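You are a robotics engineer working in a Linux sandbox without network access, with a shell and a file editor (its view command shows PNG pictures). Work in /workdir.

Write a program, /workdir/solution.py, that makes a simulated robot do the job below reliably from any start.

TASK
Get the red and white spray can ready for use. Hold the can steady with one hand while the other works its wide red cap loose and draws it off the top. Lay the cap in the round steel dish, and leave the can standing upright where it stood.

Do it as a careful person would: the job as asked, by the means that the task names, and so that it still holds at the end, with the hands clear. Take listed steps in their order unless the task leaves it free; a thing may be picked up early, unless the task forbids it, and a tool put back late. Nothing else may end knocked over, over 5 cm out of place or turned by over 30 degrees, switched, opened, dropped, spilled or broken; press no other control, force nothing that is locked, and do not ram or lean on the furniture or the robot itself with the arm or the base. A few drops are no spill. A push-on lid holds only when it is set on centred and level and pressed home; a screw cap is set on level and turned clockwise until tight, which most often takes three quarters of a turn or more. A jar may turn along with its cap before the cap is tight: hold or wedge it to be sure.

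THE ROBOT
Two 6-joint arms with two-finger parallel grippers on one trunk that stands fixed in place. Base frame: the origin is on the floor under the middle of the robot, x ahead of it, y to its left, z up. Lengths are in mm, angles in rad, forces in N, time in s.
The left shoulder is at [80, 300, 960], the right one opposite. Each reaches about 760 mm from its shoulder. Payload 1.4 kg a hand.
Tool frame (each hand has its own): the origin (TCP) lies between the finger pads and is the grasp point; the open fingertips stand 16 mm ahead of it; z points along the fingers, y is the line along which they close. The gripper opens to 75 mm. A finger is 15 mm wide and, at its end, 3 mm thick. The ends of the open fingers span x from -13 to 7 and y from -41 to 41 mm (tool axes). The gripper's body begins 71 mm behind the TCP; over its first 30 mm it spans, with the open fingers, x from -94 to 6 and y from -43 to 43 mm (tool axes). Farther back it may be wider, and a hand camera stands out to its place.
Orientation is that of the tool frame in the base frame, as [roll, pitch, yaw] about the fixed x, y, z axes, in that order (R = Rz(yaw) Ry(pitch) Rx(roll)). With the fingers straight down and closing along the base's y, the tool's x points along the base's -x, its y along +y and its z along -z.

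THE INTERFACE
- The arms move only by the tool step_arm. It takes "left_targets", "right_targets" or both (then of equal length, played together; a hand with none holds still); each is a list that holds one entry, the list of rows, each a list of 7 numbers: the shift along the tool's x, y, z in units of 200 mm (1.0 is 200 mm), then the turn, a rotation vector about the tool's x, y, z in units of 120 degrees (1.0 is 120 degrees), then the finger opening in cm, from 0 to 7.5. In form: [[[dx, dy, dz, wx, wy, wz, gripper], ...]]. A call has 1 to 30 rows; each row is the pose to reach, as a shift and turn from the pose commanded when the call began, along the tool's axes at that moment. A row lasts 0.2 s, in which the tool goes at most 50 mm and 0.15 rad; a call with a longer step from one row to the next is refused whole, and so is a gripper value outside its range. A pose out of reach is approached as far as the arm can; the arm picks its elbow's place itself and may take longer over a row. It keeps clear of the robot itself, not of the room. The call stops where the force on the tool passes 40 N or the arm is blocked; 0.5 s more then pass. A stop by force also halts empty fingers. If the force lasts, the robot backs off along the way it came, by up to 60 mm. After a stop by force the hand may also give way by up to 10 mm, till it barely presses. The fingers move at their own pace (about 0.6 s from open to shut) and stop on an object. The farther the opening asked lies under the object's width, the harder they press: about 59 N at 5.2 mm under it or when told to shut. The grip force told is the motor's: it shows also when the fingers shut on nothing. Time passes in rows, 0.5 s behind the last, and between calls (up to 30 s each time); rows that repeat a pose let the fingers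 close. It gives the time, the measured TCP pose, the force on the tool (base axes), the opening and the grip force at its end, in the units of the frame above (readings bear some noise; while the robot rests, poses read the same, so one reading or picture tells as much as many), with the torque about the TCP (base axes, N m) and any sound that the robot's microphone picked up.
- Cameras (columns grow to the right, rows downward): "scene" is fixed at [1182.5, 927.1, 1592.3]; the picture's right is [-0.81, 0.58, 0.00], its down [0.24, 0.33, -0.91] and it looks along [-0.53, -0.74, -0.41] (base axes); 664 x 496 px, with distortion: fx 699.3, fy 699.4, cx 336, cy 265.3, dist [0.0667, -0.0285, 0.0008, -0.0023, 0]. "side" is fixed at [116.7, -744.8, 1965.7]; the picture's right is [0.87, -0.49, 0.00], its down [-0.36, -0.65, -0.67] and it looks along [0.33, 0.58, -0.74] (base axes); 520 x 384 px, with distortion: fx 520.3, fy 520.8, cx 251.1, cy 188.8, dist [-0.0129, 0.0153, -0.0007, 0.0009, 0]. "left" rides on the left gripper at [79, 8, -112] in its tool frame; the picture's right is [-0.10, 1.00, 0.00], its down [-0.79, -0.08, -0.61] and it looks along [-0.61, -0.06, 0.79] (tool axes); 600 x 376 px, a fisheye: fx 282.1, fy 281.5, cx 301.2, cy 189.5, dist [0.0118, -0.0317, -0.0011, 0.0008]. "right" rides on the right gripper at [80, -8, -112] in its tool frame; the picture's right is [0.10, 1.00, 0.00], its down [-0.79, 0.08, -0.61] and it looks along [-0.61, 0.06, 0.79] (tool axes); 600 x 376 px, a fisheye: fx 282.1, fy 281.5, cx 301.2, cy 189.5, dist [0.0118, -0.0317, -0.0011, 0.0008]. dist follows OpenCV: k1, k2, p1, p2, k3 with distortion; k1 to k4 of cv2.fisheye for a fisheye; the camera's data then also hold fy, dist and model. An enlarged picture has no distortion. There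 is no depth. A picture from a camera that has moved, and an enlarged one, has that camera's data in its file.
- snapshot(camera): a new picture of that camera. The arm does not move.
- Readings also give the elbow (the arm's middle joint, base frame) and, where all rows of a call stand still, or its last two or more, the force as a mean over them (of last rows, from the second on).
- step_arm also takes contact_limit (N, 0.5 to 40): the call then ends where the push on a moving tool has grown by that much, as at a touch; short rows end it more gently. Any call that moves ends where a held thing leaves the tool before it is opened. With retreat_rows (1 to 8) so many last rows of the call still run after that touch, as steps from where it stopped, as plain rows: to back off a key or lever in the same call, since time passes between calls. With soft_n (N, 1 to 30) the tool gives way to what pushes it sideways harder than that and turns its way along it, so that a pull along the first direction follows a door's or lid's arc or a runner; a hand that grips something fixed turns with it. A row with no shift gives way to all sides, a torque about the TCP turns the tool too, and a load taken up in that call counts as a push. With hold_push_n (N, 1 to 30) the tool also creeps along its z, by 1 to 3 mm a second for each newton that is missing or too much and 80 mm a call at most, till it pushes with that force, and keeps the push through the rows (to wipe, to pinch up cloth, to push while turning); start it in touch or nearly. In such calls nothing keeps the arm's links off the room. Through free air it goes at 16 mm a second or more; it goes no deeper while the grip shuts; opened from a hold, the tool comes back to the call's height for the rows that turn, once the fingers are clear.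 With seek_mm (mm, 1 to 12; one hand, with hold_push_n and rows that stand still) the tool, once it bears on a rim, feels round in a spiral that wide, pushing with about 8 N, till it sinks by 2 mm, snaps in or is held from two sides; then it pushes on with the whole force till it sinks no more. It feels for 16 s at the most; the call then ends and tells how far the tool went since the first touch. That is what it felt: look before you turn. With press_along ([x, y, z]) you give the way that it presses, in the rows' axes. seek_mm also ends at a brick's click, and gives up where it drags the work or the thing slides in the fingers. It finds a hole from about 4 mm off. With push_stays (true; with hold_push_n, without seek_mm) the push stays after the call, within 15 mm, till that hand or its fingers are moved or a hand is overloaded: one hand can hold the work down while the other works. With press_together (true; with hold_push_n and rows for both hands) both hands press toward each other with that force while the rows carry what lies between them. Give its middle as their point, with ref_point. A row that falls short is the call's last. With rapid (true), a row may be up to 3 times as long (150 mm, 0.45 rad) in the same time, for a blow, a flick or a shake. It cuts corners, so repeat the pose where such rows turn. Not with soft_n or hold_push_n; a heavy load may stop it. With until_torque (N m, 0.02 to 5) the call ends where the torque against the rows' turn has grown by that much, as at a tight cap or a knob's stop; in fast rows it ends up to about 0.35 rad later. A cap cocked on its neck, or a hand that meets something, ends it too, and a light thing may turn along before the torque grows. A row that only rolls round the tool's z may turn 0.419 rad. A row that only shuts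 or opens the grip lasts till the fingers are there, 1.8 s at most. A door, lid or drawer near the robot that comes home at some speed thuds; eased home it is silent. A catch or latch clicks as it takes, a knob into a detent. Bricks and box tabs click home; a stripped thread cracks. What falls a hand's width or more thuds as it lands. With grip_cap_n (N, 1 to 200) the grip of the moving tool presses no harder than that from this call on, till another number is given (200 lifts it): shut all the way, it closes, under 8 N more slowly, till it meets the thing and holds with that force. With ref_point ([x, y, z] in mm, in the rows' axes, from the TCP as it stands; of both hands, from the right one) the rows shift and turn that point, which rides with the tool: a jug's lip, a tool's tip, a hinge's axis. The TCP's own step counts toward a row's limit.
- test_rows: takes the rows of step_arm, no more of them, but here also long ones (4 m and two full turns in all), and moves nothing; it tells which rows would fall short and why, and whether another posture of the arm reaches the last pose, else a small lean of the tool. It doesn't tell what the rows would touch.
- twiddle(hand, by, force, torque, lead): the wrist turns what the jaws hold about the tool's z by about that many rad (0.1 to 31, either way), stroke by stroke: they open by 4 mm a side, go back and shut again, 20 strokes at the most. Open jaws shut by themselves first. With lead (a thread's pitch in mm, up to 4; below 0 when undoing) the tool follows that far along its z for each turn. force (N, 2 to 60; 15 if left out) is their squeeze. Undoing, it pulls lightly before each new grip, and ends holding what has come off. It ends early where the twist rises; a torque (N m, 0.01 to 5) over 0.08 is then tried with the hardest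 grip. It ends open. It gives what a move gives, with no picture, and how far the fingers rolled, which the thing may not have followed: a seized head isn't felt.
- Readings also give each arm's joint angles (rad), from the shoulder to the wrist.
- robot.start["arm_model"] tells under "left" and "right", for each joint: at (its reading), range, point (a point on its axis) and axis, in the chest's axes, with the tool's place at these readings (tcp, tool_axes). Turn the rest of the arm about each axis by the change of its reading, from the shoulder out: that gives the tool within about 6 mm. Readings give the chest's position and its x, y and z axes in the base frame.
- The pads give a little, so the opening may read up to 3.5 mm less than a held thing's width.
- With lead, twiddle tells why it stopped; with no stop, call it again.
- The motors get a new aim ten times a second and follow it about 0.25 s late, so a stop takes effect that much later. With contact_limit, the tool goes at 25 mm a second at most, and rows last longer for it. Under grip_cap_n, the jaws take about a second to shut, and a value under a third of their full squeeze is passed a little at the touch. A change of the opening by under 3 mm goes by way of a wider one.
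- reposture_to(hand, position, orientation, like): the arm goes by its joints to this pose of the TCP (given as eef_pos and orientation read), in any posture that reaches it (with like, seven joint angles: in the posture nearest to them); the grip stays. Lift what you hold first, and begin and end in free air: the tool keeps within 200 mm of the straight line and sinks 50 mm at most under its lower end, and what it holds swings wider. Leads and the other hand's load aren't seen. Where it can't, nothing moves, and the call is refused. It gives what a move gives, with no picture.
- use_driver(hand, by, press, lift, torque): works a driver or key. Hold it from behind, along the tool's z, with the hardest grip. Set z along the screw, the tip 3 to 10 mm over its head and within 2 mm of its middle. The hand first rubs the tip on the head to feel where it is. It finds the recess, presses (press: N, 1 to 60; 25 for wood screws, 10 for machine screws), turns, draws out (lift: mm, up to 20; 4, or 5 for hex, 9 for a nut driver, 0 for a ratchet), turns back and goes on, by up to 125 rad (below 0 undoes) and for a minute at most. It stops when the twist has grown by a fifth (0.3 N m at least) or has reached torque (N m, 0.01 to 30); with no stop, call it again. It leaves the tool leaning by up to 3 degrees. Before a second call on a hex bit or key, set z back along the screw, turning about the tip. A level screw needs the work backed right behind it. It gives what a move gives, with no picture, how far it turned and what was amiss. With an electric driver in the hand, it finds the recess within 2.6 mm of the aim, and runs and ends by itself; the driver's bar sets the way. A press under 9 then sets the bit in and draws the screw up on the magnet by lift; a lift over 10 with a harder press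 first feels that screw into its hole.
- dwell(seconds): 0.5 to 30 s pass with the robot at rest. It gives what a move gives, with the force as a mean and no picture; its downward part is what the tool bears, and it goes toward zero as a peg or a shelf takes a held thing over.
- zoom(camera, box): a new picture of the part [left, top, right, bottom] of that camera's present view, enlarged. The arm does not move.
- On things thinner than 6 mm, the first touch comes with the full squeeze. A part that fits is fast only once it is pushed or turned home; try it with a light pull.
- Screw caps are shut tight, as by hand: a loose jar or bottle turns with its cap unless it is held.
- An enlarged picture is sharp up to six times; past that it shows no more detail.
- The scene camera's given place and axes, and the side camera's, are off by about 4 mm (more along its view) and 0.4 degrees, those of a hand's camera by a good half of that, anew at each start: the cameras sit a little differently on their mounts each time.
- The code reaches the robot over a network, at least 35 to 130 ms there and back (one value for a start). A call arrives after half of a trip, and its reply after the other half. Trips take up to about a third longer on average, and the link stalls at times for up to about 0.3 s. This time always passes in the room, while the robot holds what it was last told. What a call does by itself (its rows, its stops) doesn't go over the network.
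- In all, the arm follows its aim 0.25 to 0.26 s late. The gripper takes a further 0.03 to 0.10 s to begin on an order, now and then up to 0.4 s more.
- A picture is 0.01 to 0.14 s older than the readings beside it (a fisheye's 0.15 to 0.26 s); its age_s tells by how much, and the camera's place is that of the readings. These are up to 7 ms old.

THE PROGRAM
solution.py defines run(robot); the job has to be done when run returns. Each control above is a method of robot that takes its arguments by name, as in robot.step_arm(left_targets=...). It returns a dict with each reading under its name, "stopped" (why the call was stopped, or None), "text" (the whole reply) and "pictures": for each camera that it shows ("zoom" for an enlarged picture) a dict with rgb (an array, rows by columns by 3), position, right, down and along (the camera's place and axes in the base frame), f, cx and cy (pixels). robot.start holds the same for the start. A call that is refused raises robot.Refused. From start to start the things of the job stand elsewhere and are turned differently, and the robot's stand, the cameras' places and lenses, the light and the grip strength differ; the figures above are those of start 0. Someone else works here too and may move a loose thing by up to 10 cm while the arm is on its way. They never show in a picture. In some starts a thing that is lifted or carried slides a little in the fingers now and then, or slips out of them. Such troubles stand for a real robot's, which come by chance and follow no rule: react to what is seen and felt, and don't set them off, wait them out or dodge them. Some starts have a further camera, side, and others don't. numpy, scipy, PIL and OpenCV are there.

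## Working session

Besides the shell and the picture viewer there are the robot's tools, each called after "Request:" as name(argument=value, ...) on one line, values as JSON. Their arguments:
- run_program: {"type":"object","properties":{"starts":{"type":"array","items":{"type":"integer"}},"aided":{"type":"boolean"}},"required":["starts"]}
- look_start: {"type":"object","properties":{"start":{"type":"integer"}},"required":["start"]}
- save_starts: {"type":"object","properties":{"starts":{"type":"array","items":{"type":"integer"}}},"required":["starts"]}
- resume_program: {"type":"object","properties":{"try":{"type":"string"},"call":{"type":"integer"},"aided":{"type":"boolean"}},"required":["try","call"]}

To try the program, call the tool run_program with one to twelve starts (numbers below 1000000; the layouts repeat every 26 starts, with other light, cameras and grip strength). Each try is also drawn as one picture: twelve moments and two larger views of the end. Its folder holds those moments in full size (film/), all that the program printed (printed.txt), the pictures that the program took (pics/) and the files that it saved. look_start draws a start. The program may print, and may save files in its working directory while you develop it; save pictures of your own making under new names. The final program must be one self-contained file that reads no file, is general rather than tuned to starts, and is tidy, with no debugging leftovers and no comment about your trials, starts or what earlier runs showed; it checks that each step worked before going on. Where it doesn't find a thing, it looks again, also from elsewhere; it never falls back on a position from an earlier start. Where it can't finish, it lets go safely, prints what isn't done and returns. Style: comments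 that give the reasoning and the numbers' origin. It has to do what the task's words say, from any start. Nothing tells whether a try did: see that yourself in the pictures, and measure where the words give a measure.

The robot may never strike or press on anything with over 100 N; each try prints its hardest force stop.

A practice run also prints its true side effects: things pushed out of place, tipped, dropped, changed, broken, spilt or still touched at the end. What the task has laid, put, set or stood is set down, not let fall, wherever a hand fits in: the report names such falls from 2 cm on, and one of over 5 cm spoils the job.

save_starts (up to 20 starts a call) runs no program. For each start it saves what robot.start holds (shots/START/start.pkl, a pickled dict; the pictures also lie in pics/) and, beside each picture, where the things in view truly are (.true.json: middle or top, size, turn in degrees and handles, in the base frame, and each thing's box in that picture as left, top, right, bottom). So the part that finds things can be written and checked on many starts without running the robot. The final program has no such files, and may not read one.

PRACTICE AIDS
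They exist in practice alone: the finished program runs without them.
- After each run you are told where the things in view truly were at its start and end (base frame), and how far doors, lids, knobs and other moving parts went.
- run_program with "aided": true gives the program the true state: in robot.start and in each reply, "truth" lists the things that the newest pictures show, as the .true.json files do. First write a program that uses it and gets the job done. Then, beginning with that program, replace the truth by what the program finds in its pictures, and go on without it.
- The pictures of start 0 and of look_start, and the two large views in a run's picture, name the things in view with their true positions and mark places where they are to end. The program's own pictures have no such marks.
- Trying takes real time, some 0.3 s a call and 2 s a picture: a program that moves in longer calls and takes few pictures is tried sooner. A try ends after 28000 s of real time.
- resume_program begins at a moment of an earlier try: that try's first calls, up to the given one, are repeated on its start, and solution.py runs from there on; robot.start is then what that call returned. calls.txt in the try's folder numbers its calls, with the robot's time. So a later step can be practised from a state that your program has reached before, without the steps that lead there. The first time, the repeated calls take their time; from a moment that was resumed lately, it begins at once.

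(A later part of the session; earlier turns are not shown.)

Request:
run_program(starts=[4000,4001,4002,4003,4004,4005,4006,4007,4008,4009,4010,4011], aided=false)

```text
start 4000: the program ran to its end; ended at 160 s after 136 calls; force stops 0; side effects: none; picture: runs/043_start4000/film.png
truly, at the start (base frame, mm): penetrating oil can middle [613.0, -160.0, 1021.0], turned 82.0 degrees; parts dish top [618.0, 214.0, 954.0], turned -65.0 degrees; steel parts dish middle [618.0, 214.0, 961.0], turned -65.0 degrees; lid middle [613.0, -160.0, 1093.0], turned 82.0 degrees
truly, at the end (base frame, mm): penetrating oil can middle [614.0, -157.0, 1021.0], turned 78.0 degrees; parts dish top [618.0, 214.0, 954.0], turned -65.0 degrees; lid middle [614.0, 217.0, 977.0], turned 139.0 degrees; steel parts dish middle [618.0, 214.0, 961.0], turned -65.0 degrees
truly, parts that move: hex cover bolt turns from 0 (shut) to 180 (open) degrees: 0 at the start, 0 to 0 on the way, 0 at the end; shaft handwheel turns from 0 (shut) to 360 (open) degrees: -0 at the start, -0 to -0 on the way, -0 at the end; gearbox cover slides from -1 (shut) to 1 (open) mm: 0 at the start, 0 to 0 on the way, 0 at the end; slotted cover screw turns from 0 (shut) to 360 (open) degrees: 0 at the start, 0 to 0 on the way, 0 at the end; socket cap screw turns from 0 (shut) to 360 (open) degrees: 0 at the start, 0 to 0 on the way, 0 at the end

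start 4001: the program ran to its end; ended at 159 s after 139 calls; force stops 0; side effects: none; picture: runs/043_start4001/film.png
truly, at the start (base frame, mm): penetrating oil can middle [720.0, -77.0, 1021.0], turned -97.0 degrees; parts dish top [611.0, 95.0, 954.0], turned -133.0 degrees; steel parts dish middle [611.0, 95.0, 961.0], turned -133.0 degrees; lid middle [720.0, -77.0, 1093.0], turned -97.0 degrees
truly, at the end (base frame, mm): penetrating oil can middle [723.0, -74.0, 1021.0], turned -100.0 degrees; parts dish top [611.0, 95.0, 954.0], turned -133.0 degrees; lid middle [615.0, 94.0, 977.0], turned -56.0 degrees; steel parts dish middle [611.0, 95.0, 961.0], turned -133.0 degrees; orange flat screwdriver middle [830.0, -202.0, 953.0], turned -86.0 degrees; broad plastic scraper middle [826.0, -2.0, 942.0], turned -87.0 degrees
truly, parts that move: shaft handwheel turns from 0 (shut) to 360 (open) degrees: -0 at the start, -0 to -0 on the way, -0 at the end; hex cover bolt turns from 0 (shut) to 180 (open) degrees: 0 at the start, 0 to 0 on the way, 0 at the end; slotted cover screw turns from 0 (shut) to 360 (open) degrees: 0 at the start, 0 to 0 on the way, 0 at the end; gearbox cover slides from -1 (shut) to 1 (open) mm: 0 at the start, 0 to 0 on the way, 0 at the end

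start 4002: the program ran to its end; ended at 235 s after 207 calls; force stops 0; side effects: none; picture: runs/043_start4002/film.png
truly, at the start (base frame, mm): penetrating oil can middle [637.0, -246.0, 1021.0], turned -29.0 degrees; parts dish top [633.0, 151.0, 954.0], turned 41.0 degrees; steel parts dish middle [633.0, 151.0, 961.0], turned 41.0 degrees; lid middle [637.0, -246.0, 1093.0], turned -29.0 degrees; orange flat screwdriver middle [830.0, -252.0, 953.0], turned -86.0 degrees
truly, at the end (base frame, mm): penetrating oil can middle [644.0, -245.0, 1021.0], turned -33.0 degrees; parts dish top [633.0, 151.0, 954.0], turned 41.0 degrees; lid middle [625.0, 143.0, 977.0], turned 32.0 degrees; steel parts dish middle [633.0, 151.0, 961.0], turned 41.0 degrees; orange flat screwdriver middle [830.0, -252.0, 953.0], turned -86.0 degrees
truly, parts that move: shaft handwheel turns from 0 (shut) to 360 (open) degrees: -0 at the start, -0 to -0 on the way, -0 at the end; gearbox cover slides from -1 (shut) to 1 (open) mm: 0 at the start, 0 to 0 on the way, 0 at the end; slotted cover screw turns from 0 (shut) to 360 (open) degrees: 0 at the start, 0 to 0 on the way, 0 at the end; socket cap screw turns from 0 (shut) to 360 (open) degrees: 0 at the start, 0 to 0 on the way, 0 at the end; filler pipe turns from 0 (shut) to 180 (open) degrees: 0 at the start, 0 to 0 on the way, 0 at the end
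The can slipped in the fingers.
The can slipped in the fingers.
The can slipped in the fingers.
Trouble: the can did not come to stand on its own place.

start 4003: the program ran to its end; ended at 82 s after 65 calls; force stops 0; side effects: none; picture: runs/043_start4003/film.png
truly, at the start (base frame, mm): penetrating oil can middle [627.0, -90.0, 1021.0], turned -137.0 degrees; parts dish top [688.0, 126.0, 954.0], turned 110.0 degrees; steel parts dish middle [688.0, 126.0, 961.0], turned 110.0 degrees; lid middle [627.0, -90.0, 1093.0], turned -137.0 degrees
truly, at the end (base frame, mm): penetrating oil can middle [626.0, -91.0, 1021.0], turned -135.0 degrees; parts dish top [688.0, 126.0, 954.0], turned 110.0 degrees; lid middle [688.0, 130.0, 977.0], turned -116.0 degrees; steel parts dish middle [688.0, 126.0, 961.0], turned 110.0 degrees
truly, parts that move: shaft handwheel turns from 0 (shut) to 360 (open) degrees: -0 at the start, -0 to -0 on the way, -0 at the end; hex cover bolt turns from 0 (shut) to 180 (open) degrees: 0 at the start, 0 to 0 on the way, 0 at the end

start 4004: the program ran to its end; ended at 159 s after 134 calls; force stops 0; side effects: none; picture: runs/043_start4004/film.png
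truly, at the start (base frame, mm): penetrating oil can middle [635.0, -134.0, 1021.0], turned 167.0 degrees; parts dish top [675.0, 209.0, 954.0], turned 128.0 degrees; steel parts dish middle [675.0, 209.0, 961.0], turned 128.0 degrees; lid middle [635.0, -134.0, 1093.0], turned 167.0 degrees
truly, at the end (base frame, mm): penetrating oil can middle [638.0, -126.0, 1021.0], turned 165.0 degrees; parts dish top [675.0, 209.0, 954.0], turned 128.0 degrees; lid middle [680.0, 207.0, 977.0], turned -137.0 degrees; steel parts dish middle [675.0, 209.0, 961.0], turned 128.0 degrees
truly, parts that move: shaft handwheel turns from 0 (shut) to 360 (open) degrees: -0 at the start, -0 to -0 on the way, -0 at the end; hex cover bolt turns from 0 (shut) to 180 (open) degrees: 0 at the start, 0 to 0 on the way, 0 at the end

start 4005: the program ran to its end; ended at 148 s after 130 calls; force stops 0; side effects: none; picture: runs/043_start4005/film.png
truly, at the start (base frame, mm): penetrating oil can middle [684.0, -67.0, 1021.0], turned 47.0 degrees; parts dish top [645.0, 185.0, 954.0], turned -130.0 degrees; steel parts dish middle [645.0, 185.0, 961.0], turned -130.0 degrees; lid middle [684.0, -67.0, 1093.0], turned 47.0 degrees; orange flat screwdriver middle [830.0, -252.0, 953.0], turned -86.0 degrees
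truly, at the end (base frame, mm): penetrating oil can middle [692.0, -62.0, 1021.0], turned 48.0 degrees; parts dish top [645.0, 185.0, 954.0], turned -130.0 degrees; lid middle [652.0, 186.0, 977.0], turned 92.0 degrees; steel parts dish middle [645.0, 185.0, 961.0], turned -130.0 degrees; orange flat screwdriver middle [830.0, -252.0, 953.0], turned -86.0 degrees; broad plastic scraper middle [826.0, -52.0, 942.0], turned -87.0 degrees
truly, parts that move: shaft handwheel turns from 0 (shut) to 360 (open) degrees: -0 at the start, -0 to -0 on the way, -0 at the end; hex cover bolt turns from 0 (shut) to 180 (open) degrees: 0 at the start, 0 to 0 on the way, 0 at the end

start 4006: the program ran to its end; ended at 73 s after 60 calls; force stops 0; side effects: none; picture: runs/043_start4006/film.png
truly, at the start (base frame, mm): penetrating oil can middle [520.0, -81.0, 1021.0], turned -111.0 degrees; parts dish top [618.0, 107.0, 954.0], turned 173.0 degrees; lid middle [520.0, -81.0, 1093.0], turned -111.0 degrees; steel parts dish middle [618.0, 107.0, 961.0], turned 173.0 degrees
truly, at the end (base frame, mm): penetrating oil can middle [517.0, -79.0, 1021.0], turned -107.0 degrees; parts dish top [618.0, 107.0, 954.0], turned 173.0 degrees; lid middle [619.0, 111.0, 977.0], turned -76.0 degrees; steel parts dish middle [618.0, 107.0, 961.0], turned 173.0 degrees
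truly, parts that move: shaft handwheel turns from 0 (shut) to 360 (open) degrees: -0 at the start, -0 to -0 on the way, -0 at the end; hex cover bolt turns from 0 (shut) to 180 (open) degrees: 0 at the start, 0 to 0 on the way, 0 at the end

start 4007: the program ran to its end; ended at 149 s after 126 calls; force stops 0; side effects: none; picture: runs/043_start4007/film.png
truly, at the start (base frame, mm): penetrating oil can middle [676.0, -162.0, 1021.0], turned -124.0 degrees; parts dish top [613.0, 65.0, 954.0], turned -24.0 degrees; steel parts dish middle [613.0, 65.0, 961.0], turned -24.0 degrees; lid middle [676.0, -162.0, 1093.0], turned -124.0 degrees
truly, at the end (base frame, mm): penetrating oil can middle [685.0, -164.0, 1021.0], turned -125.0 degrees; parts dish top [613.0, 65.0, 954.0], turned -24.0 degrees; lid middle [602.0, 68.0, 977.0], turned -69.0 degrees; steel parts dish middle [613.0, 65.0, 961.0], turned -24.0 degrees; orange flat screwdriver middle [830.0, -202.0, 953.0], turned -86.0 degrees
truly, parts that move: hex cover bolt turns from 0 (shut) to 180 (open) degrees: 0 at the start, 0 to 0 on the way, 0 at the end; shaft handwheel turns from 0 (shut) to 360 (open) degrees: -0 at the start, -0 to -0 on the way, -0 at the end; gearbox cover slides from -1 (shut) to 1 (open) mm: 0 at the start, 0 to 0 on the way, 0 at the end; socket cap screw turns from 0 (shut) to 360 (open) degrees: 0 at the start, 0 to 0 on the way, 0 at the end; slotted cover screw turns from 0 (shut) to 360 (open) degrees: 0 at the start, 0 to 0 on the way, 0 at the end; filler pipe turns from 0 (shut) to 180 (open) degrees: 0 at the start, 0 to 0 on the way, 0 at the end

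start 4008: the program ran to its end; ended at 160 s after 137 calls; force stops 0; side effects: none; picture: runs/043_start4008/film.png
truly, at the start (base frame, mm): penetrating oil can middle [591.0, -250.0, 1021.0], turned 90.0 degrees; parts dish top [625.0, 156.0, 954.0], turned 180.0 degrees; steel parts dish middle [625.0, 156.0, 961.0], turned 180.0 degrees; lid middle [591.0, -250.0, 1093.0], turned 90.0 degrees
truly, at the end (base frame, mm): penetrating oil can middle [595.0, -250.0, 1021.0], turned 88.0 degrees; parts dish top [625.0, 156.0, 954.0], turned 180.0 degrees; lid middle [626.0, 159.0, 977.0], turned 149.0 degrees; steel parts dish middle [625.0, 156.0, 961.0], turned 180.0 degrees
truly, parts that move: hex cover bolt turns from 0 (shut) to 180 (open) degrees: 0 at the start, 0 to 0 on the way, 0 at the end; shaft handwheel turns from 0 (shut) to 360 (open) degrees: -0 at the start, -0 to -0 on the way, -0 at the end; socket cap screw turns from 0 (shut) to 360 (open) degrees: 0 at the start, 0 to 0 on the way, 0 at the end; gearbox cover slides from -1 (shut) to 1 (open) mm: 0 at the start, 0 to 0 on the way, 0 at the end; slotted cover screw turns from 0 (shut) to 360 (open) degrees: 0 at the start, 0 to 0 on the way, 0 at the end; filler pipe turns from 0 (shut) to 180 (open) degrees: 0 at the start, 0 to 0 on the way, 0 at the end

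start 4009: the program ran to its end; ended at 152 s after 126 calls; force stops 0; side effects: none; picture: runs/043_start4009/film.png
truly, at the start (base frame, mm): penetrating oil can middle [565.0, -143.0, 1021.0], turned 155.0 degrees; parts dish top [627.0, 146.0, 954.0], turned 103.0 degrees; steel parts dish middle [627.0, 146.0, 961.0], turned 103.0 degrees; lid middle [565.0, -143.0, 1093.0], turned 155.0 degrees
truly, at the end (base frame, mm): penetrating oil can middle [568.0, -140.0, 1021.0], turned 154.0 degrees; parts dish top [627.0, 146.0, 954.0], turned 103.0 degrees; lid middle [629.0, 147.0, 977.0], turned -159.0 degrees; steel parts dish middle [627.0, 146.0, 961.0], turned 103.0 degrees
truly, parts that move: shaft handwheel turns from 0 (shut) to 360 (open) degrees: -0 at the start, -0 to -0 on the way, -0 at the end; hex cover bolt turns from 0 (shut) to 180 (open) degrees: 0 at the start, 0 to 0 on the way, 0 at the end; slotted cover screw turns from 0 (shut) to 360 (open) degrees: 0 at the start, 0 to 0 on the way, 0 at the end; gearbox cover slides from -1 (shut) to 1 (open) mm: 0 at the start, 0 to 0 on the way, 0 at the end; socket cap screw turns from 0 (shut) to 360 (open) degrees: 0 at the start, 0 to 0 on the way, 0 at the end

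start 4010: the program ran to its end; ended at 151 s after 125 calls; force stops 0; side effects: none; picture: runs/043_start4010/film.png
truly, at the start (base frame, mm): penetrating oil can middle [524.0, -246.0, 1021.0], turned -56.0 degrees; parts dish top [570.0, 34.0, 954.0], turned -138.0 degrees; lid middle [524.0, -246.0, 1093.0], turned -56.0 degrees; steel parts dish middle [570.0, 34.0, 961.0], turned -138.0 degrees
truly, at the end (base frame, mm): penetrating oil can middle [526.0, -245.0, 1021.0], turned -58.0 degrees; parts dish top [570.0, 34.0, 954.0], turned -138.0 degrees; lid middle [574.0, 41.0, 977.0], turned -9.0 degrees; steel parts dish middle [570.0, 34.0, 961.0], turned -138.0 degrees
truly, parts that move: hex cover bolt turns from 0 (shut) to 180 (open) degrees: 0 at the start, 0 to 0 on the way, 0 at the end; shaft handwheel turns from 0 (shut) to 360 (open) degrees: -0 at the start, -0 to -0 on the way, -0 at the end; socket cap screw turns from 0 (shut) to 360 (open) degrees: 0 at the start, 0 to 0 on the way, 0 at the end; gearbox cover slides from -1 (shut) to 1 (open) mm: 0 at the start, 0 to 0 on the way, 0 at the end; slotted cover screw turns from 0 (shut) to 360 (open) degrees: 0 at the start, 0 to 0 on the way, 0 at the end; filler pipe turns from 0 (shut) to 180 (open) degrees: 0 at the start, 0 to 0 on the way, 0 at the end

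start 4011: the program ran to its end; ended at 81 s after 68 calls; force stops 0; side effects: none; picture: runs/043_start4011/film.png
truly, at the start (base frame, mm): penetrating oil can middle [522.0, -40.0, 1021.0], turned 115.0 degrees; parts dish top [567.0, 197.0, 954.0], turned -5.0 degrees; steel parts dish middle [567.0, 197.0, 961.0], turned -5.0 degrees; lid middle [522.0, -40.0, 1093.0], turned 115.0 degrees
truly, at the end (base frame, mm): penetrating oil can middle [521.0, -38.0, 1021.0], turned 115.0 degrees; parts dish top [567.0, 197.0, 954.0], turned -5.0 degrees; lid middle [568.0, 204.0, 977.0], turned 152.0 degrees; steel parts dish middle [567.0, 197.0, 961.0], turned -5.0 degrees
truly, parts that move: shaft handwheel turns from 0 (shut) to 360 (open) degrees: -0 at the start, -0 to -0 on the way, -0 at the end
```

View /workdir/runs/043_start4002/film.png

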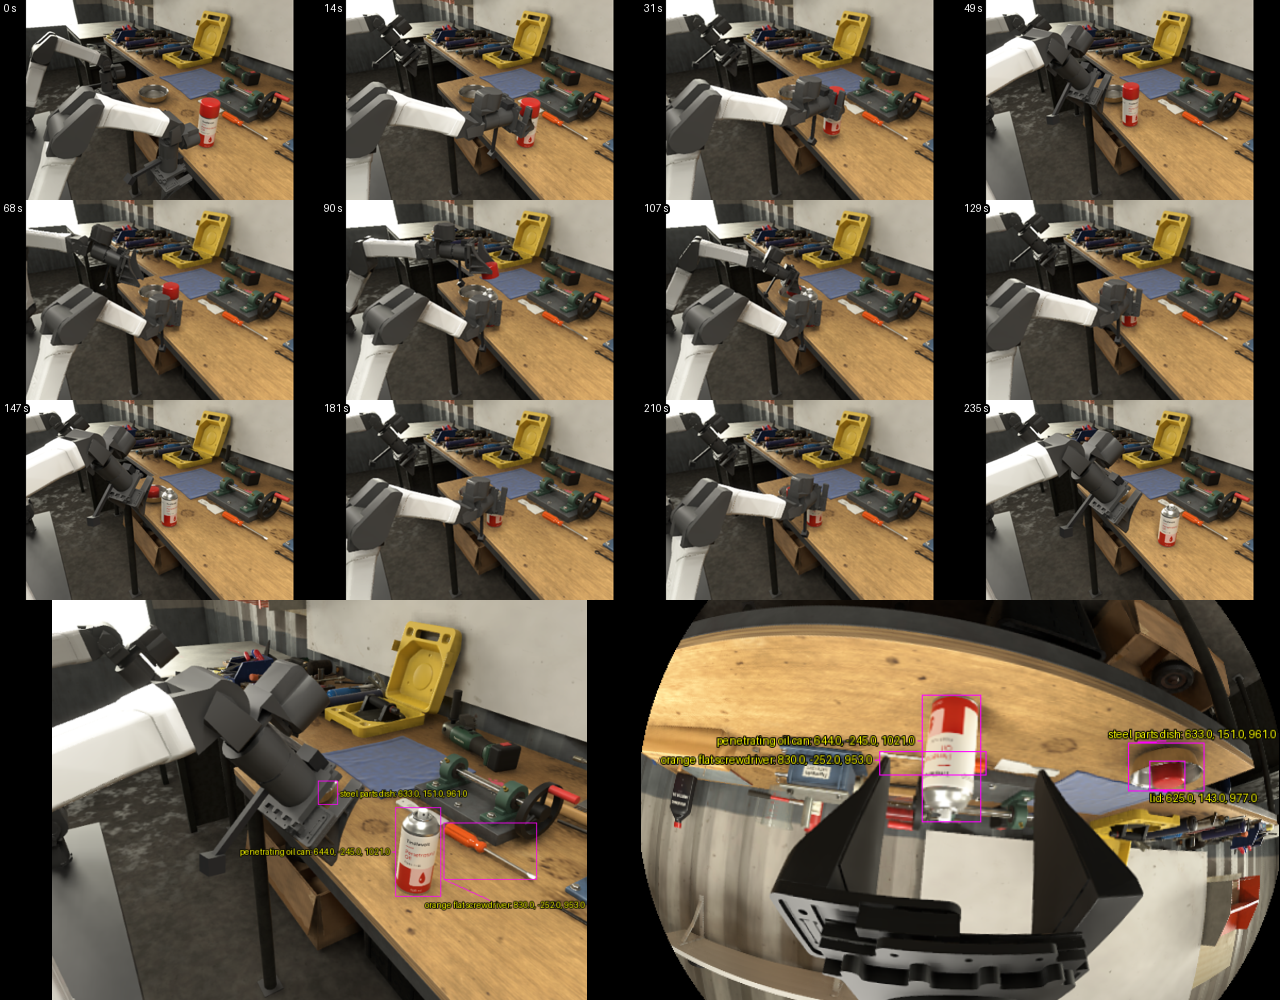

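```bash
cd /workdir && md5sum solution.py && for d in runs/043_start*; do echo "== $d: $(cat $d/printed.txt 2>/dev/null | tr '\n' '|')"; done; ls runs/043_start4002 runs/043_start4002/film; grep -n "did not come to stand\|Trouble\|Not done" solution.py
```

```text
889e4e7969cb893f09b38eb13bc9d95d  solution.py
== runs/043_start4000: 
== runs/043_start4001: 
== runs/043_start4002: The can slipped in the fingers.|The can slipped in the fingers.|The can slipped in the fingers.|Trouble: the can did not come to stand on its own place.|
== runs/043_start4003: 
== runs/043_start4004: 
== runs/043_start4005: 
== runs/043_start4006: 
== runs/043_start4007: 
== runs/043_start4008: 
== runs/043_start4009: 
== runs/043_start4010: 
== runs/043_start4011: 
runs/043_start4002:
calls.txt
film
film.png
pics
printed.txt
solution.py

runs/043_start4002/film:
00_0s.png
01_14s.png
02_31s.png
03_49s.png
04_68s.png
05_90s.png
06_107s.png
07_129s.png
08_147s.png
09_181s.png
10_210s.png
11_235s.png
33:class Trouble(Exception):
37:class Blocked(Trouble):
504:            raise Trouble(f"what the {self.name} hand sees does not fit its readings")
551:            raise Trouble(f"the {self.name} hand did not get to its place")
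561:            raise Trouble(f"the {self.name} hand's grip missed")
601:            raise Trouble(f"a move was refused ({refusal})") from refusal
608:            raise (Blocked if "blocked" in stopped else Trouble)(f"a move was {stopped}")
753:            raise Trouble(f"the {hand.name} hand does not see the can where it was")
801:        raise Trouble("no upright can was found")
841:        raise Trouble("the dish was not found")
903:            raise Trouble("there is no free spot at which both hands reach the can")
927:            raise Trouble("the dish is out of the left hand's reach")
1007:        raise Trouble("the can did not come to stand where both hands reach it")
1019:        raise Trouble("the can did not come to stand on its own place")
1049:            raise Trouble("the cap slipped out of the fingers")
1075:        raise Trouble("the cap does not come loose")
1107:            raise Trouble("the cap is not in the dish")
1133:        raise Trouble("the cap was not found")
1146:                raise Trouble("the left hand does not see the cap")
1165:            raise Trouble("the cap lies where the left hand cannot get at it")
1226:            except Trouble as trouble:
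1227:                print(f"Trouble: {trouble}.")
1230:            except Trouble as trouble:
1231:                print(f"Trouble while letting go: {trouble}.")
1237:            print("Not done: the cap is not in the dish.")
1240:            print("Not done: the can is not seen upright on its place.")
```

```bash
cd /workdir && sed -n 930,1021p solution.py; echo ...; sed -n 1168,1244p solution.py
```

```text
    # ---- the can ----

    def close_in(self, azimuth):
        """Bring the right hand just before the can, by stages, in case someone has moved it."""
        for short, height, pitch in ((150, 130, 35), (90, CARRY_HEIGHT + 5, 27)):
            self.right.move(facing(self.can, azimuth, short, height, pitch * DEG))
            self.check_can(self.right, (120, 120, 42), 22)
        self.right.move(hold_pose(self.can, azimuth, CARRY_HEIGHT, LAST_LOOK), within=3)
        # The bare can's red band is out of view from here; the fit starts where it just stood.
        self.check_can(self.right, (42, 42, 30) if self.capped else (0, 0, 0), 22)

    def grip_can(self, azimuth, height):
        """From the last look: line up, slide the fingers round the can, sink and shut."""
        right = self.right
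        right.move(hold_pose(self.can, azimuth, CARRY_HEIGHT, LAST_LOOK - 5), within=1.5)
        right.move(hold_pose(self.can, azimuth, CARRY_HEIGHT), speed=50, within=3)
        if height < CARRY_HEIGHT:
            right.move(hold_pose(self.can, azimuth, height), speed=60, within=3)
        right.grip()

    def carry_can(self, start_azimuth, spot, azimuth):
        """From the last look: take the can, stand it at a spot, and let go of it.

        If it slips, the hand springs up and may shut on its top. Legs of 25 at most are too
        short to pull it over that way, and it is let go where it stands.
        """
        right, way = self.right, self.way(start_azimuth, spot, azimuth)
        height = CARRY_HEIGHT + CARRY_LIFT
        if self.way_clearance(way) < 0:
            height += DISH_FLOOR + CAP_TOP - CAP_BOTTOM     # over the dish with the cap in it
        self.grip_can(start_azimuth, CARRY_HEIGHT)
        self.rig.step({right: right.loaded_aim(CAN_WEIGHT + 1)}, speed=60)
        # Each leg makes good what the last one missed, so lifting and lowering are given twice.
        legs = [(*stop, height) for stop in way[:1] + way] + [(*way[-1], CARRY_HEIGHT)] * 2
        for leg, (place, azimuth, height) in enumerate(legs):
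            self.can, self.turned = place, azimuth - self.home_azimuth
            right.move(hold_pose(place, azimuth, height), speed=60)
            # Friction keeps a hand that lifts under its aim, unless it has lost its load.
            sprang_up = leg < 2 and right.position[2] > BENCH + height + 6
            if sprang_up or not right.holds or right.load < 0.7 * CAN_WEIGHT:
                if height > CARRY_HEIGHT:
                    print("The can slipped in the fingers.")
                break
        self.let_go_of_can()

    def let_go_of_can(self):
        """Stand the can on the bench if it is lifted, open, and draw the right hand back."""
        right = self.right
        if right.holds:
            right.set_down(BENCH + CARRY_HEIGHT - 25, 0.4)
        if right.opening == SHUT or distance(right.position, self.can) < 40:
            right.set_jaws(OPEN)
            right.back_off(55)

    def hold_can(self):
        """Get the right hand to hold the can low down, at a spot where the left can work.

        Gives the hand's azimuth.
        """
        for _ in range(4):
            self.survey()
            if self.home_azimuth is None:
                self.home = self.exact_can()
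            if not self.rough_dish() and self.dish is None:
                self.sight_dish()
                self.left.move(self.rests[self.left])
            natural = heading(self.can - self.right.shoulder)
            spot, azimuth = self.choose_spot(natural, may_stay=True)
            stays = spot is self.can
            self.close_in(azimuth if stays else natural)
            if self.home_azimuth is None:
                self.home_azimuth = azimuth if stays else natural
            if stays:
                self.grip_can(azimuth, HOLD_HEIGHT)
                return azimuth
            self.rough_dish()
            self.carry_can(natural, *self.choose_spot(natural, may_stay=False))
        raise Trouble("the can did not come to stand where both hands reach it")

    def stand_can_back(self):
        """Set the can on its own place, turned as it was, until a look finds it there."""
        self.let_go_of_can()
        for _ in range(4):
            self.survey()
            shift = (self.exact_can() - self.home) * [1, 1, 0]
            if np.linalg.norm(shift) < 12 and abs(self.turned) < 10 * DEG:
                return
            self.close_in(self.home_azimuth + self.turned)
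            self.carry_can(self.home_azimuth + self.turned, self.can - shift, self.home_azimuth)
        raise Trouble("the can did not come to stand on its own place")

    # ---- the cap ----
...
        left.move(facing(cap, azimuth, 15, 120, 20 * DEG), speed=60)
        self.check_cap_held()

    # ---- the whole ----

    def cap_to_dish(self):
        """Bring the cap into the dish from wherever it is."""
        if self.capped:
            self.cap_azimuth = self.hold_can() - HANDS_APART
            self.grip_cap()
            self.draw_cap()
        elif not self.left.holds:
            if self.cap_in_dish():
                return
            self.left.move(self.rests[self.left])
            cap = self.find_loose_cap()
            if cap[2] > BENCH + CAP_BOTTOM:
                self.grip_loose_cap(cap, self.cap_azimuth)
                self.draw_cap()
            else:
                self.pick_up_cap(cap)
        self.lay_cap()

    def park_left(self):
        """Take the left hand out of the way. A cap still in it is first set on the bench."""
        left = self.left
        if left.holds:
            spot = np.array([self.edge + 50, left.shoulder[1] + 60, BENCH])
            for height in (120, 70):
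                left.move(facing(spot, 0, 0, height, 33 * DEG), speed=100)
            left.set_down(BENCH + 20, left.load - 1.1)
            left.set_jaws(OPEN)
            left.move(shifted(left.pose, 80 * UP), speed=60)
        left.move(self.rests[left])

    def free_hands(self):
        """After a mishap: let go and draw back.

        A cap that is off stays in the left hand, and the can it came off in the right.
        """
        left = self.left
        if left.opening == SHUT and (self.capped or not left.holds):
            left.set_jaws(OPEN)
        if distance(left.position, self.rests[left][:3, 3]) > 50:
            left.move(shifted(left.pose, 40 * UP), speed=60)
            if not left.holds:
                left.back_off(80)
                left.move(self.rests[left])
        carrying = self.right.position[2] > BENCH + 2 * HOLD_HEIGHT
        if self.can is not None and (self.capped or carrying):
            self.let_go_of_can()

    def attempt(self, step):
        """Try a step up to five times, each time from free hands and a new look."""
        for _ in range(5):
            try:
                step()
                return True
            except Trouble as trouble:
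                print(f"Trouble: {trouble}.")
            try:
                self.free_hands()
            except Trouble as trouble:
                print(f"Trouble while letting go: {trouble}.")
        return False

    def work(self):
        self.can = self.rough_can()     # now, while the hands hang low and hide nothing
        if not (self.attempt(lambda: self.rig.step(self.rests)) and self.attempt(self.cap_to_dish)):
            print("Not done: the cap is not in the dish.")
        self.attempt(self.park_left)
        if self.home_azimuth is not None and not self.attempt(self.stand_can_back):
            print("Not done: the can is not seen upright on its place.")


def run(robot):
    Job(robot).work()
```

```bash
cd /workdir && sed -n 105,210p runs/043_start4002/calls.txt | cut -c1-220
```

```text
105 123.3 s step_arm
106 123.3 s snapshot
107 124.9 s step_arm
108 125.0 s snapshot
109 126.6 s step_arm
110 127.5 s step_arm
111 127.6 s snapshot
112 128.8 s step_arm
113 129.8 s step_arm
114 131.2 s step_arm
115 132.8 s step_arm
116 134.3 s step_arm
117 135.5 s step_arm
118 136.6 s step_arm
119 137.6 s step_arm
120 138.5 s step_arm
121 139.5 s step_arm
122 140.5 s step_arm
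123 141.4 s step_arm
124 142.8 s step_arm
125 144.6 s step_arm
126 146.8 s step_arm
127 146.8 s snapshot
128 147.3 s snapshot
129 147.4 s snapshot
130 149.2 s step_arm
131 149.2 s snapshot
132 150.9 s step_arm
133 150.9 s snapshot
134 152.6 s step_arm
135 153.5 s step_arm
136 153.6 s snapshot
137 154.7 s step_arm
138 155.7 s step_arm
139 156.7 s step_arm
140 158.0 s step_arm
141 159.6 s step_arm
142 161.4 s step_arm
143 162.5 s step_arm
144 163.5 s step_arm
145 165.2 s step_arm
146 166.9 s step_arm
147 168.7 s step_arm
148 171.1 s step_arm
149 171.2 s snapshot
150 171.6 s snapshot
151 171.8 s snapshot
152 173.5 s step_arm
153 173.6 s snapshot
154 175.3 s step_arm
155 175.4 s snapshot
156 177.0 s step_arm
157 178.0 s step_arm
158 178.0 s snapshot
159 179.2 s step_arm
160 180.1 s step_arm
161 181.1 s step_arm
162 182.5 s step_arm
163 184.1 s step_arm
164 185.6 s step_arm
165 187.3 s step_arm
166 188.5 s step_arm
167 189.6 s step_arm
168 190.8 s step_arm
169 192.0 s step_arm
170 193.6 s step_arm
171 195.3 s step_arm
172 197.5 s step_arm
173 197.6 s snapshot
174 197.9 s snapshot
175 198.2 s snapshot
176 200.0 s step_arm
177 200.1 s snapshot
178 201.7 s step_arm
179 201.8 s snapshot
180 203.5 s step_arm
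181 203.6 s snapshot
182 204.7 s step_arm
183 205.7 s step_arm
184 207.0 s step_arm
185 208.6 s step_arm
186 210.2 s step_arm
187 211.3 s step_arm
188 212.3 s step_arm
189 213.7 s step_arm
190 215.0 s step_arm
191 216.2 s step_arm
192 217.4 s step_arm
193 218.6 s step_arm
194 219.9 s step_arm
195 221.3 s step_arm
196 222.7 s step_arm
197 223.6 s step_arm
198 224.8 s step_arm
199 226.0 s step_arm
200 227.2 s step_arm
201 228.3 s step_arm
202 229.9 s step_arm
203 231.7 s step_arm
204 233.8 s step_arm
205 233.9 s snapshot
206 234.4 s snapshot
207 234.7 s snapshot
```

```bash
cd /workdir && python3 - <<'E'
from PIL import Image, ImageDraw
import math
S=range(4000,4012)
W,H=640,200
m=Image.new('RGB',(W*2,H*6))
for i,s in enumerate(S):
    im=Image.open(f'runs/043_start{s}/film.png').convert('RGB')
    t=im.crop((0,600,im.width,im.height)).resize((W,H),Image.LANCZOS)
    ImageDraw.Draw(t).text((2,2),str(s),fill='white')
    m.paste(t,((i%2)*W,(i//2)*H))
m.save('/tmp/ends_043.png')
# can start, can end, dish, cap end, as the run reported them
D={4000:((613,-160,82),(614,-157,78),(618,214),(614,217)),4001:((720,-77,-97),(723,-74,-100),(611,95),(615,94)),
4002:((637,-246,-29),(644,-245,-33),(633,151),(625,143)),4003:((627,-90,-137),(626,-91,-135),(688,126),(688,130)),
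4004:((635,-134,167),(638,-126,165),(675,209),(680,207)),4005:((684,-67,47),(692,-62,48),(645,185),(652,186)),
4006:((520,-81,-111),(517,-79,-107),(618,107),(619,111)),4007:((676,-162,-124),(685,-164,-125),(613,65),(602,68)),
4008:((591,-250,90),(595,-250,88),(625,156),(626,159)),4009:((565,-143,155),(568,-140,154),(627,146),(629,147)),
4010:((524,-246,-56),(526,-245,-58),(570,34),(574,41)),4011:((522,-40,115),(521,-38,115),(567,197),(568,204))}
for s,(a,b,d,c) in D.items(): print(s,'can off %.1f turned %d cap off dish centre %.1f'%(math.dist(a[:2],b[:2]),b[2]-a[2],math.dist(d,c)))
E
```

```text
4000 can off 3.2 turned -4 cap off dish centre 5.0
4001 can off 4.2 turned -3 cap off dish centre 4.1
4002 can off 7.1 turned -4 cap off dish centre 11.3
4003 can off 1.4 turned 2 cap off dish centre 4.0
4004 can off 8.5 turned -2 cap off dish centre 5.4
4005 can off 9.4 turned 1 cap off dish centre 7.1
4006 can off 3.6 turned 4 cap off dish centre 4.1
4007 can off 9.2 turned -1 cap off dish centre 11.4
4008 can off 4.0 turned -2 cap off dish centre 3.2
4009 can off 4.2 turned -1 cap off dish centre 2.2
4010 can off 2.2 turned -2 cap off dish centre 8.1
4011 can off 2.2 turned 0 cap off dish centre 7.1
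```

View /tmp/ends_043.png

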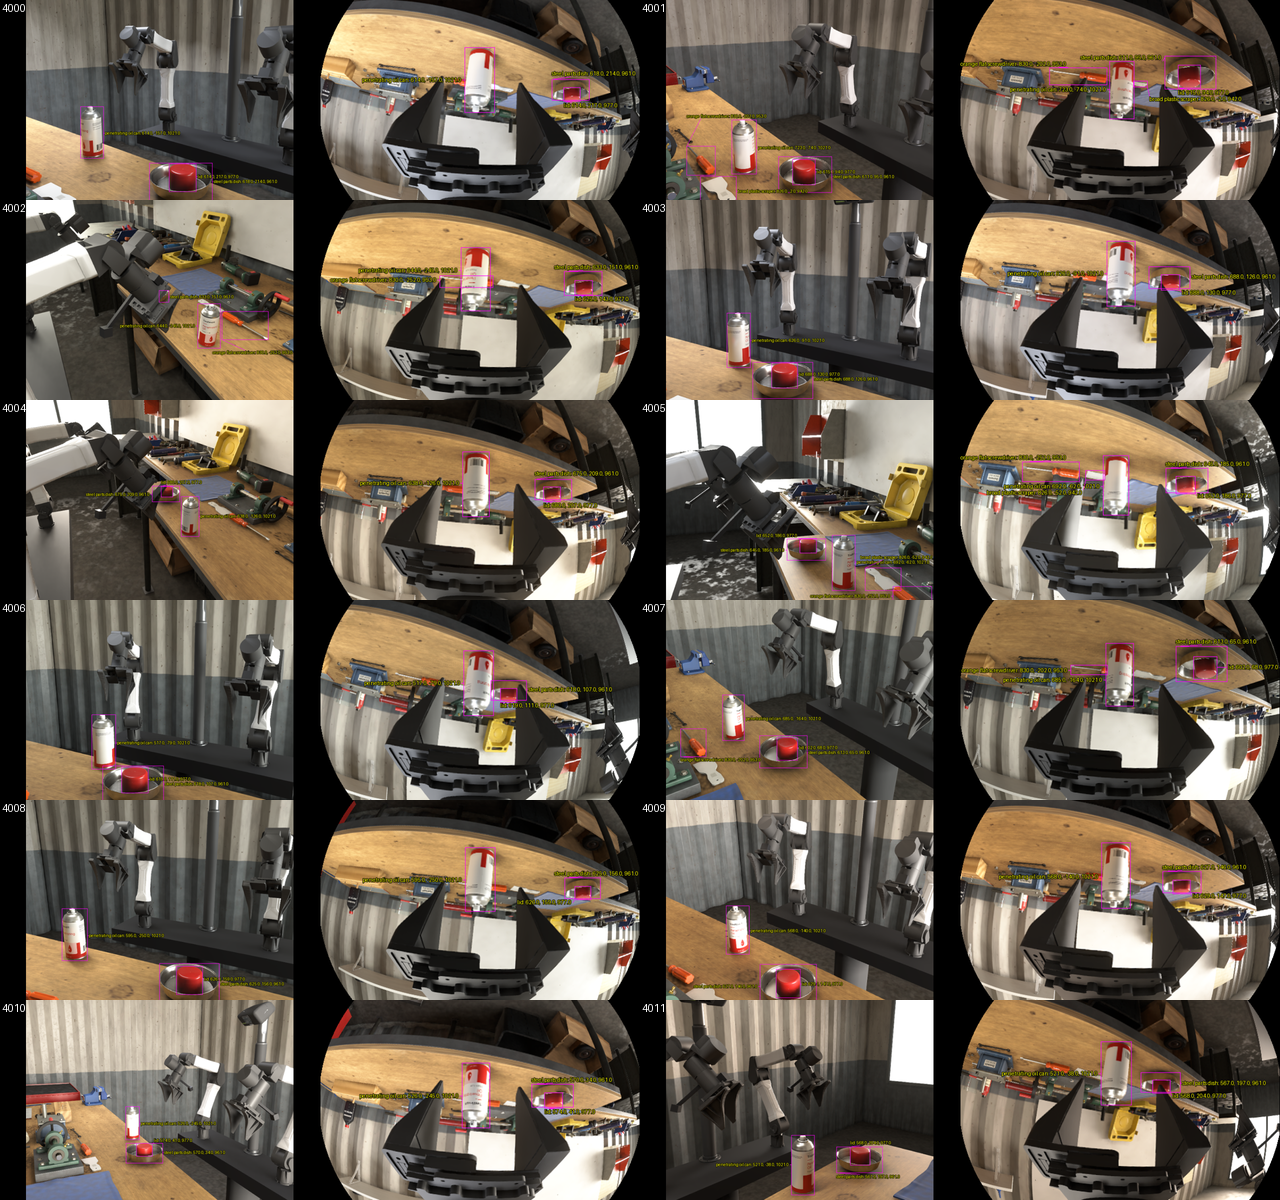

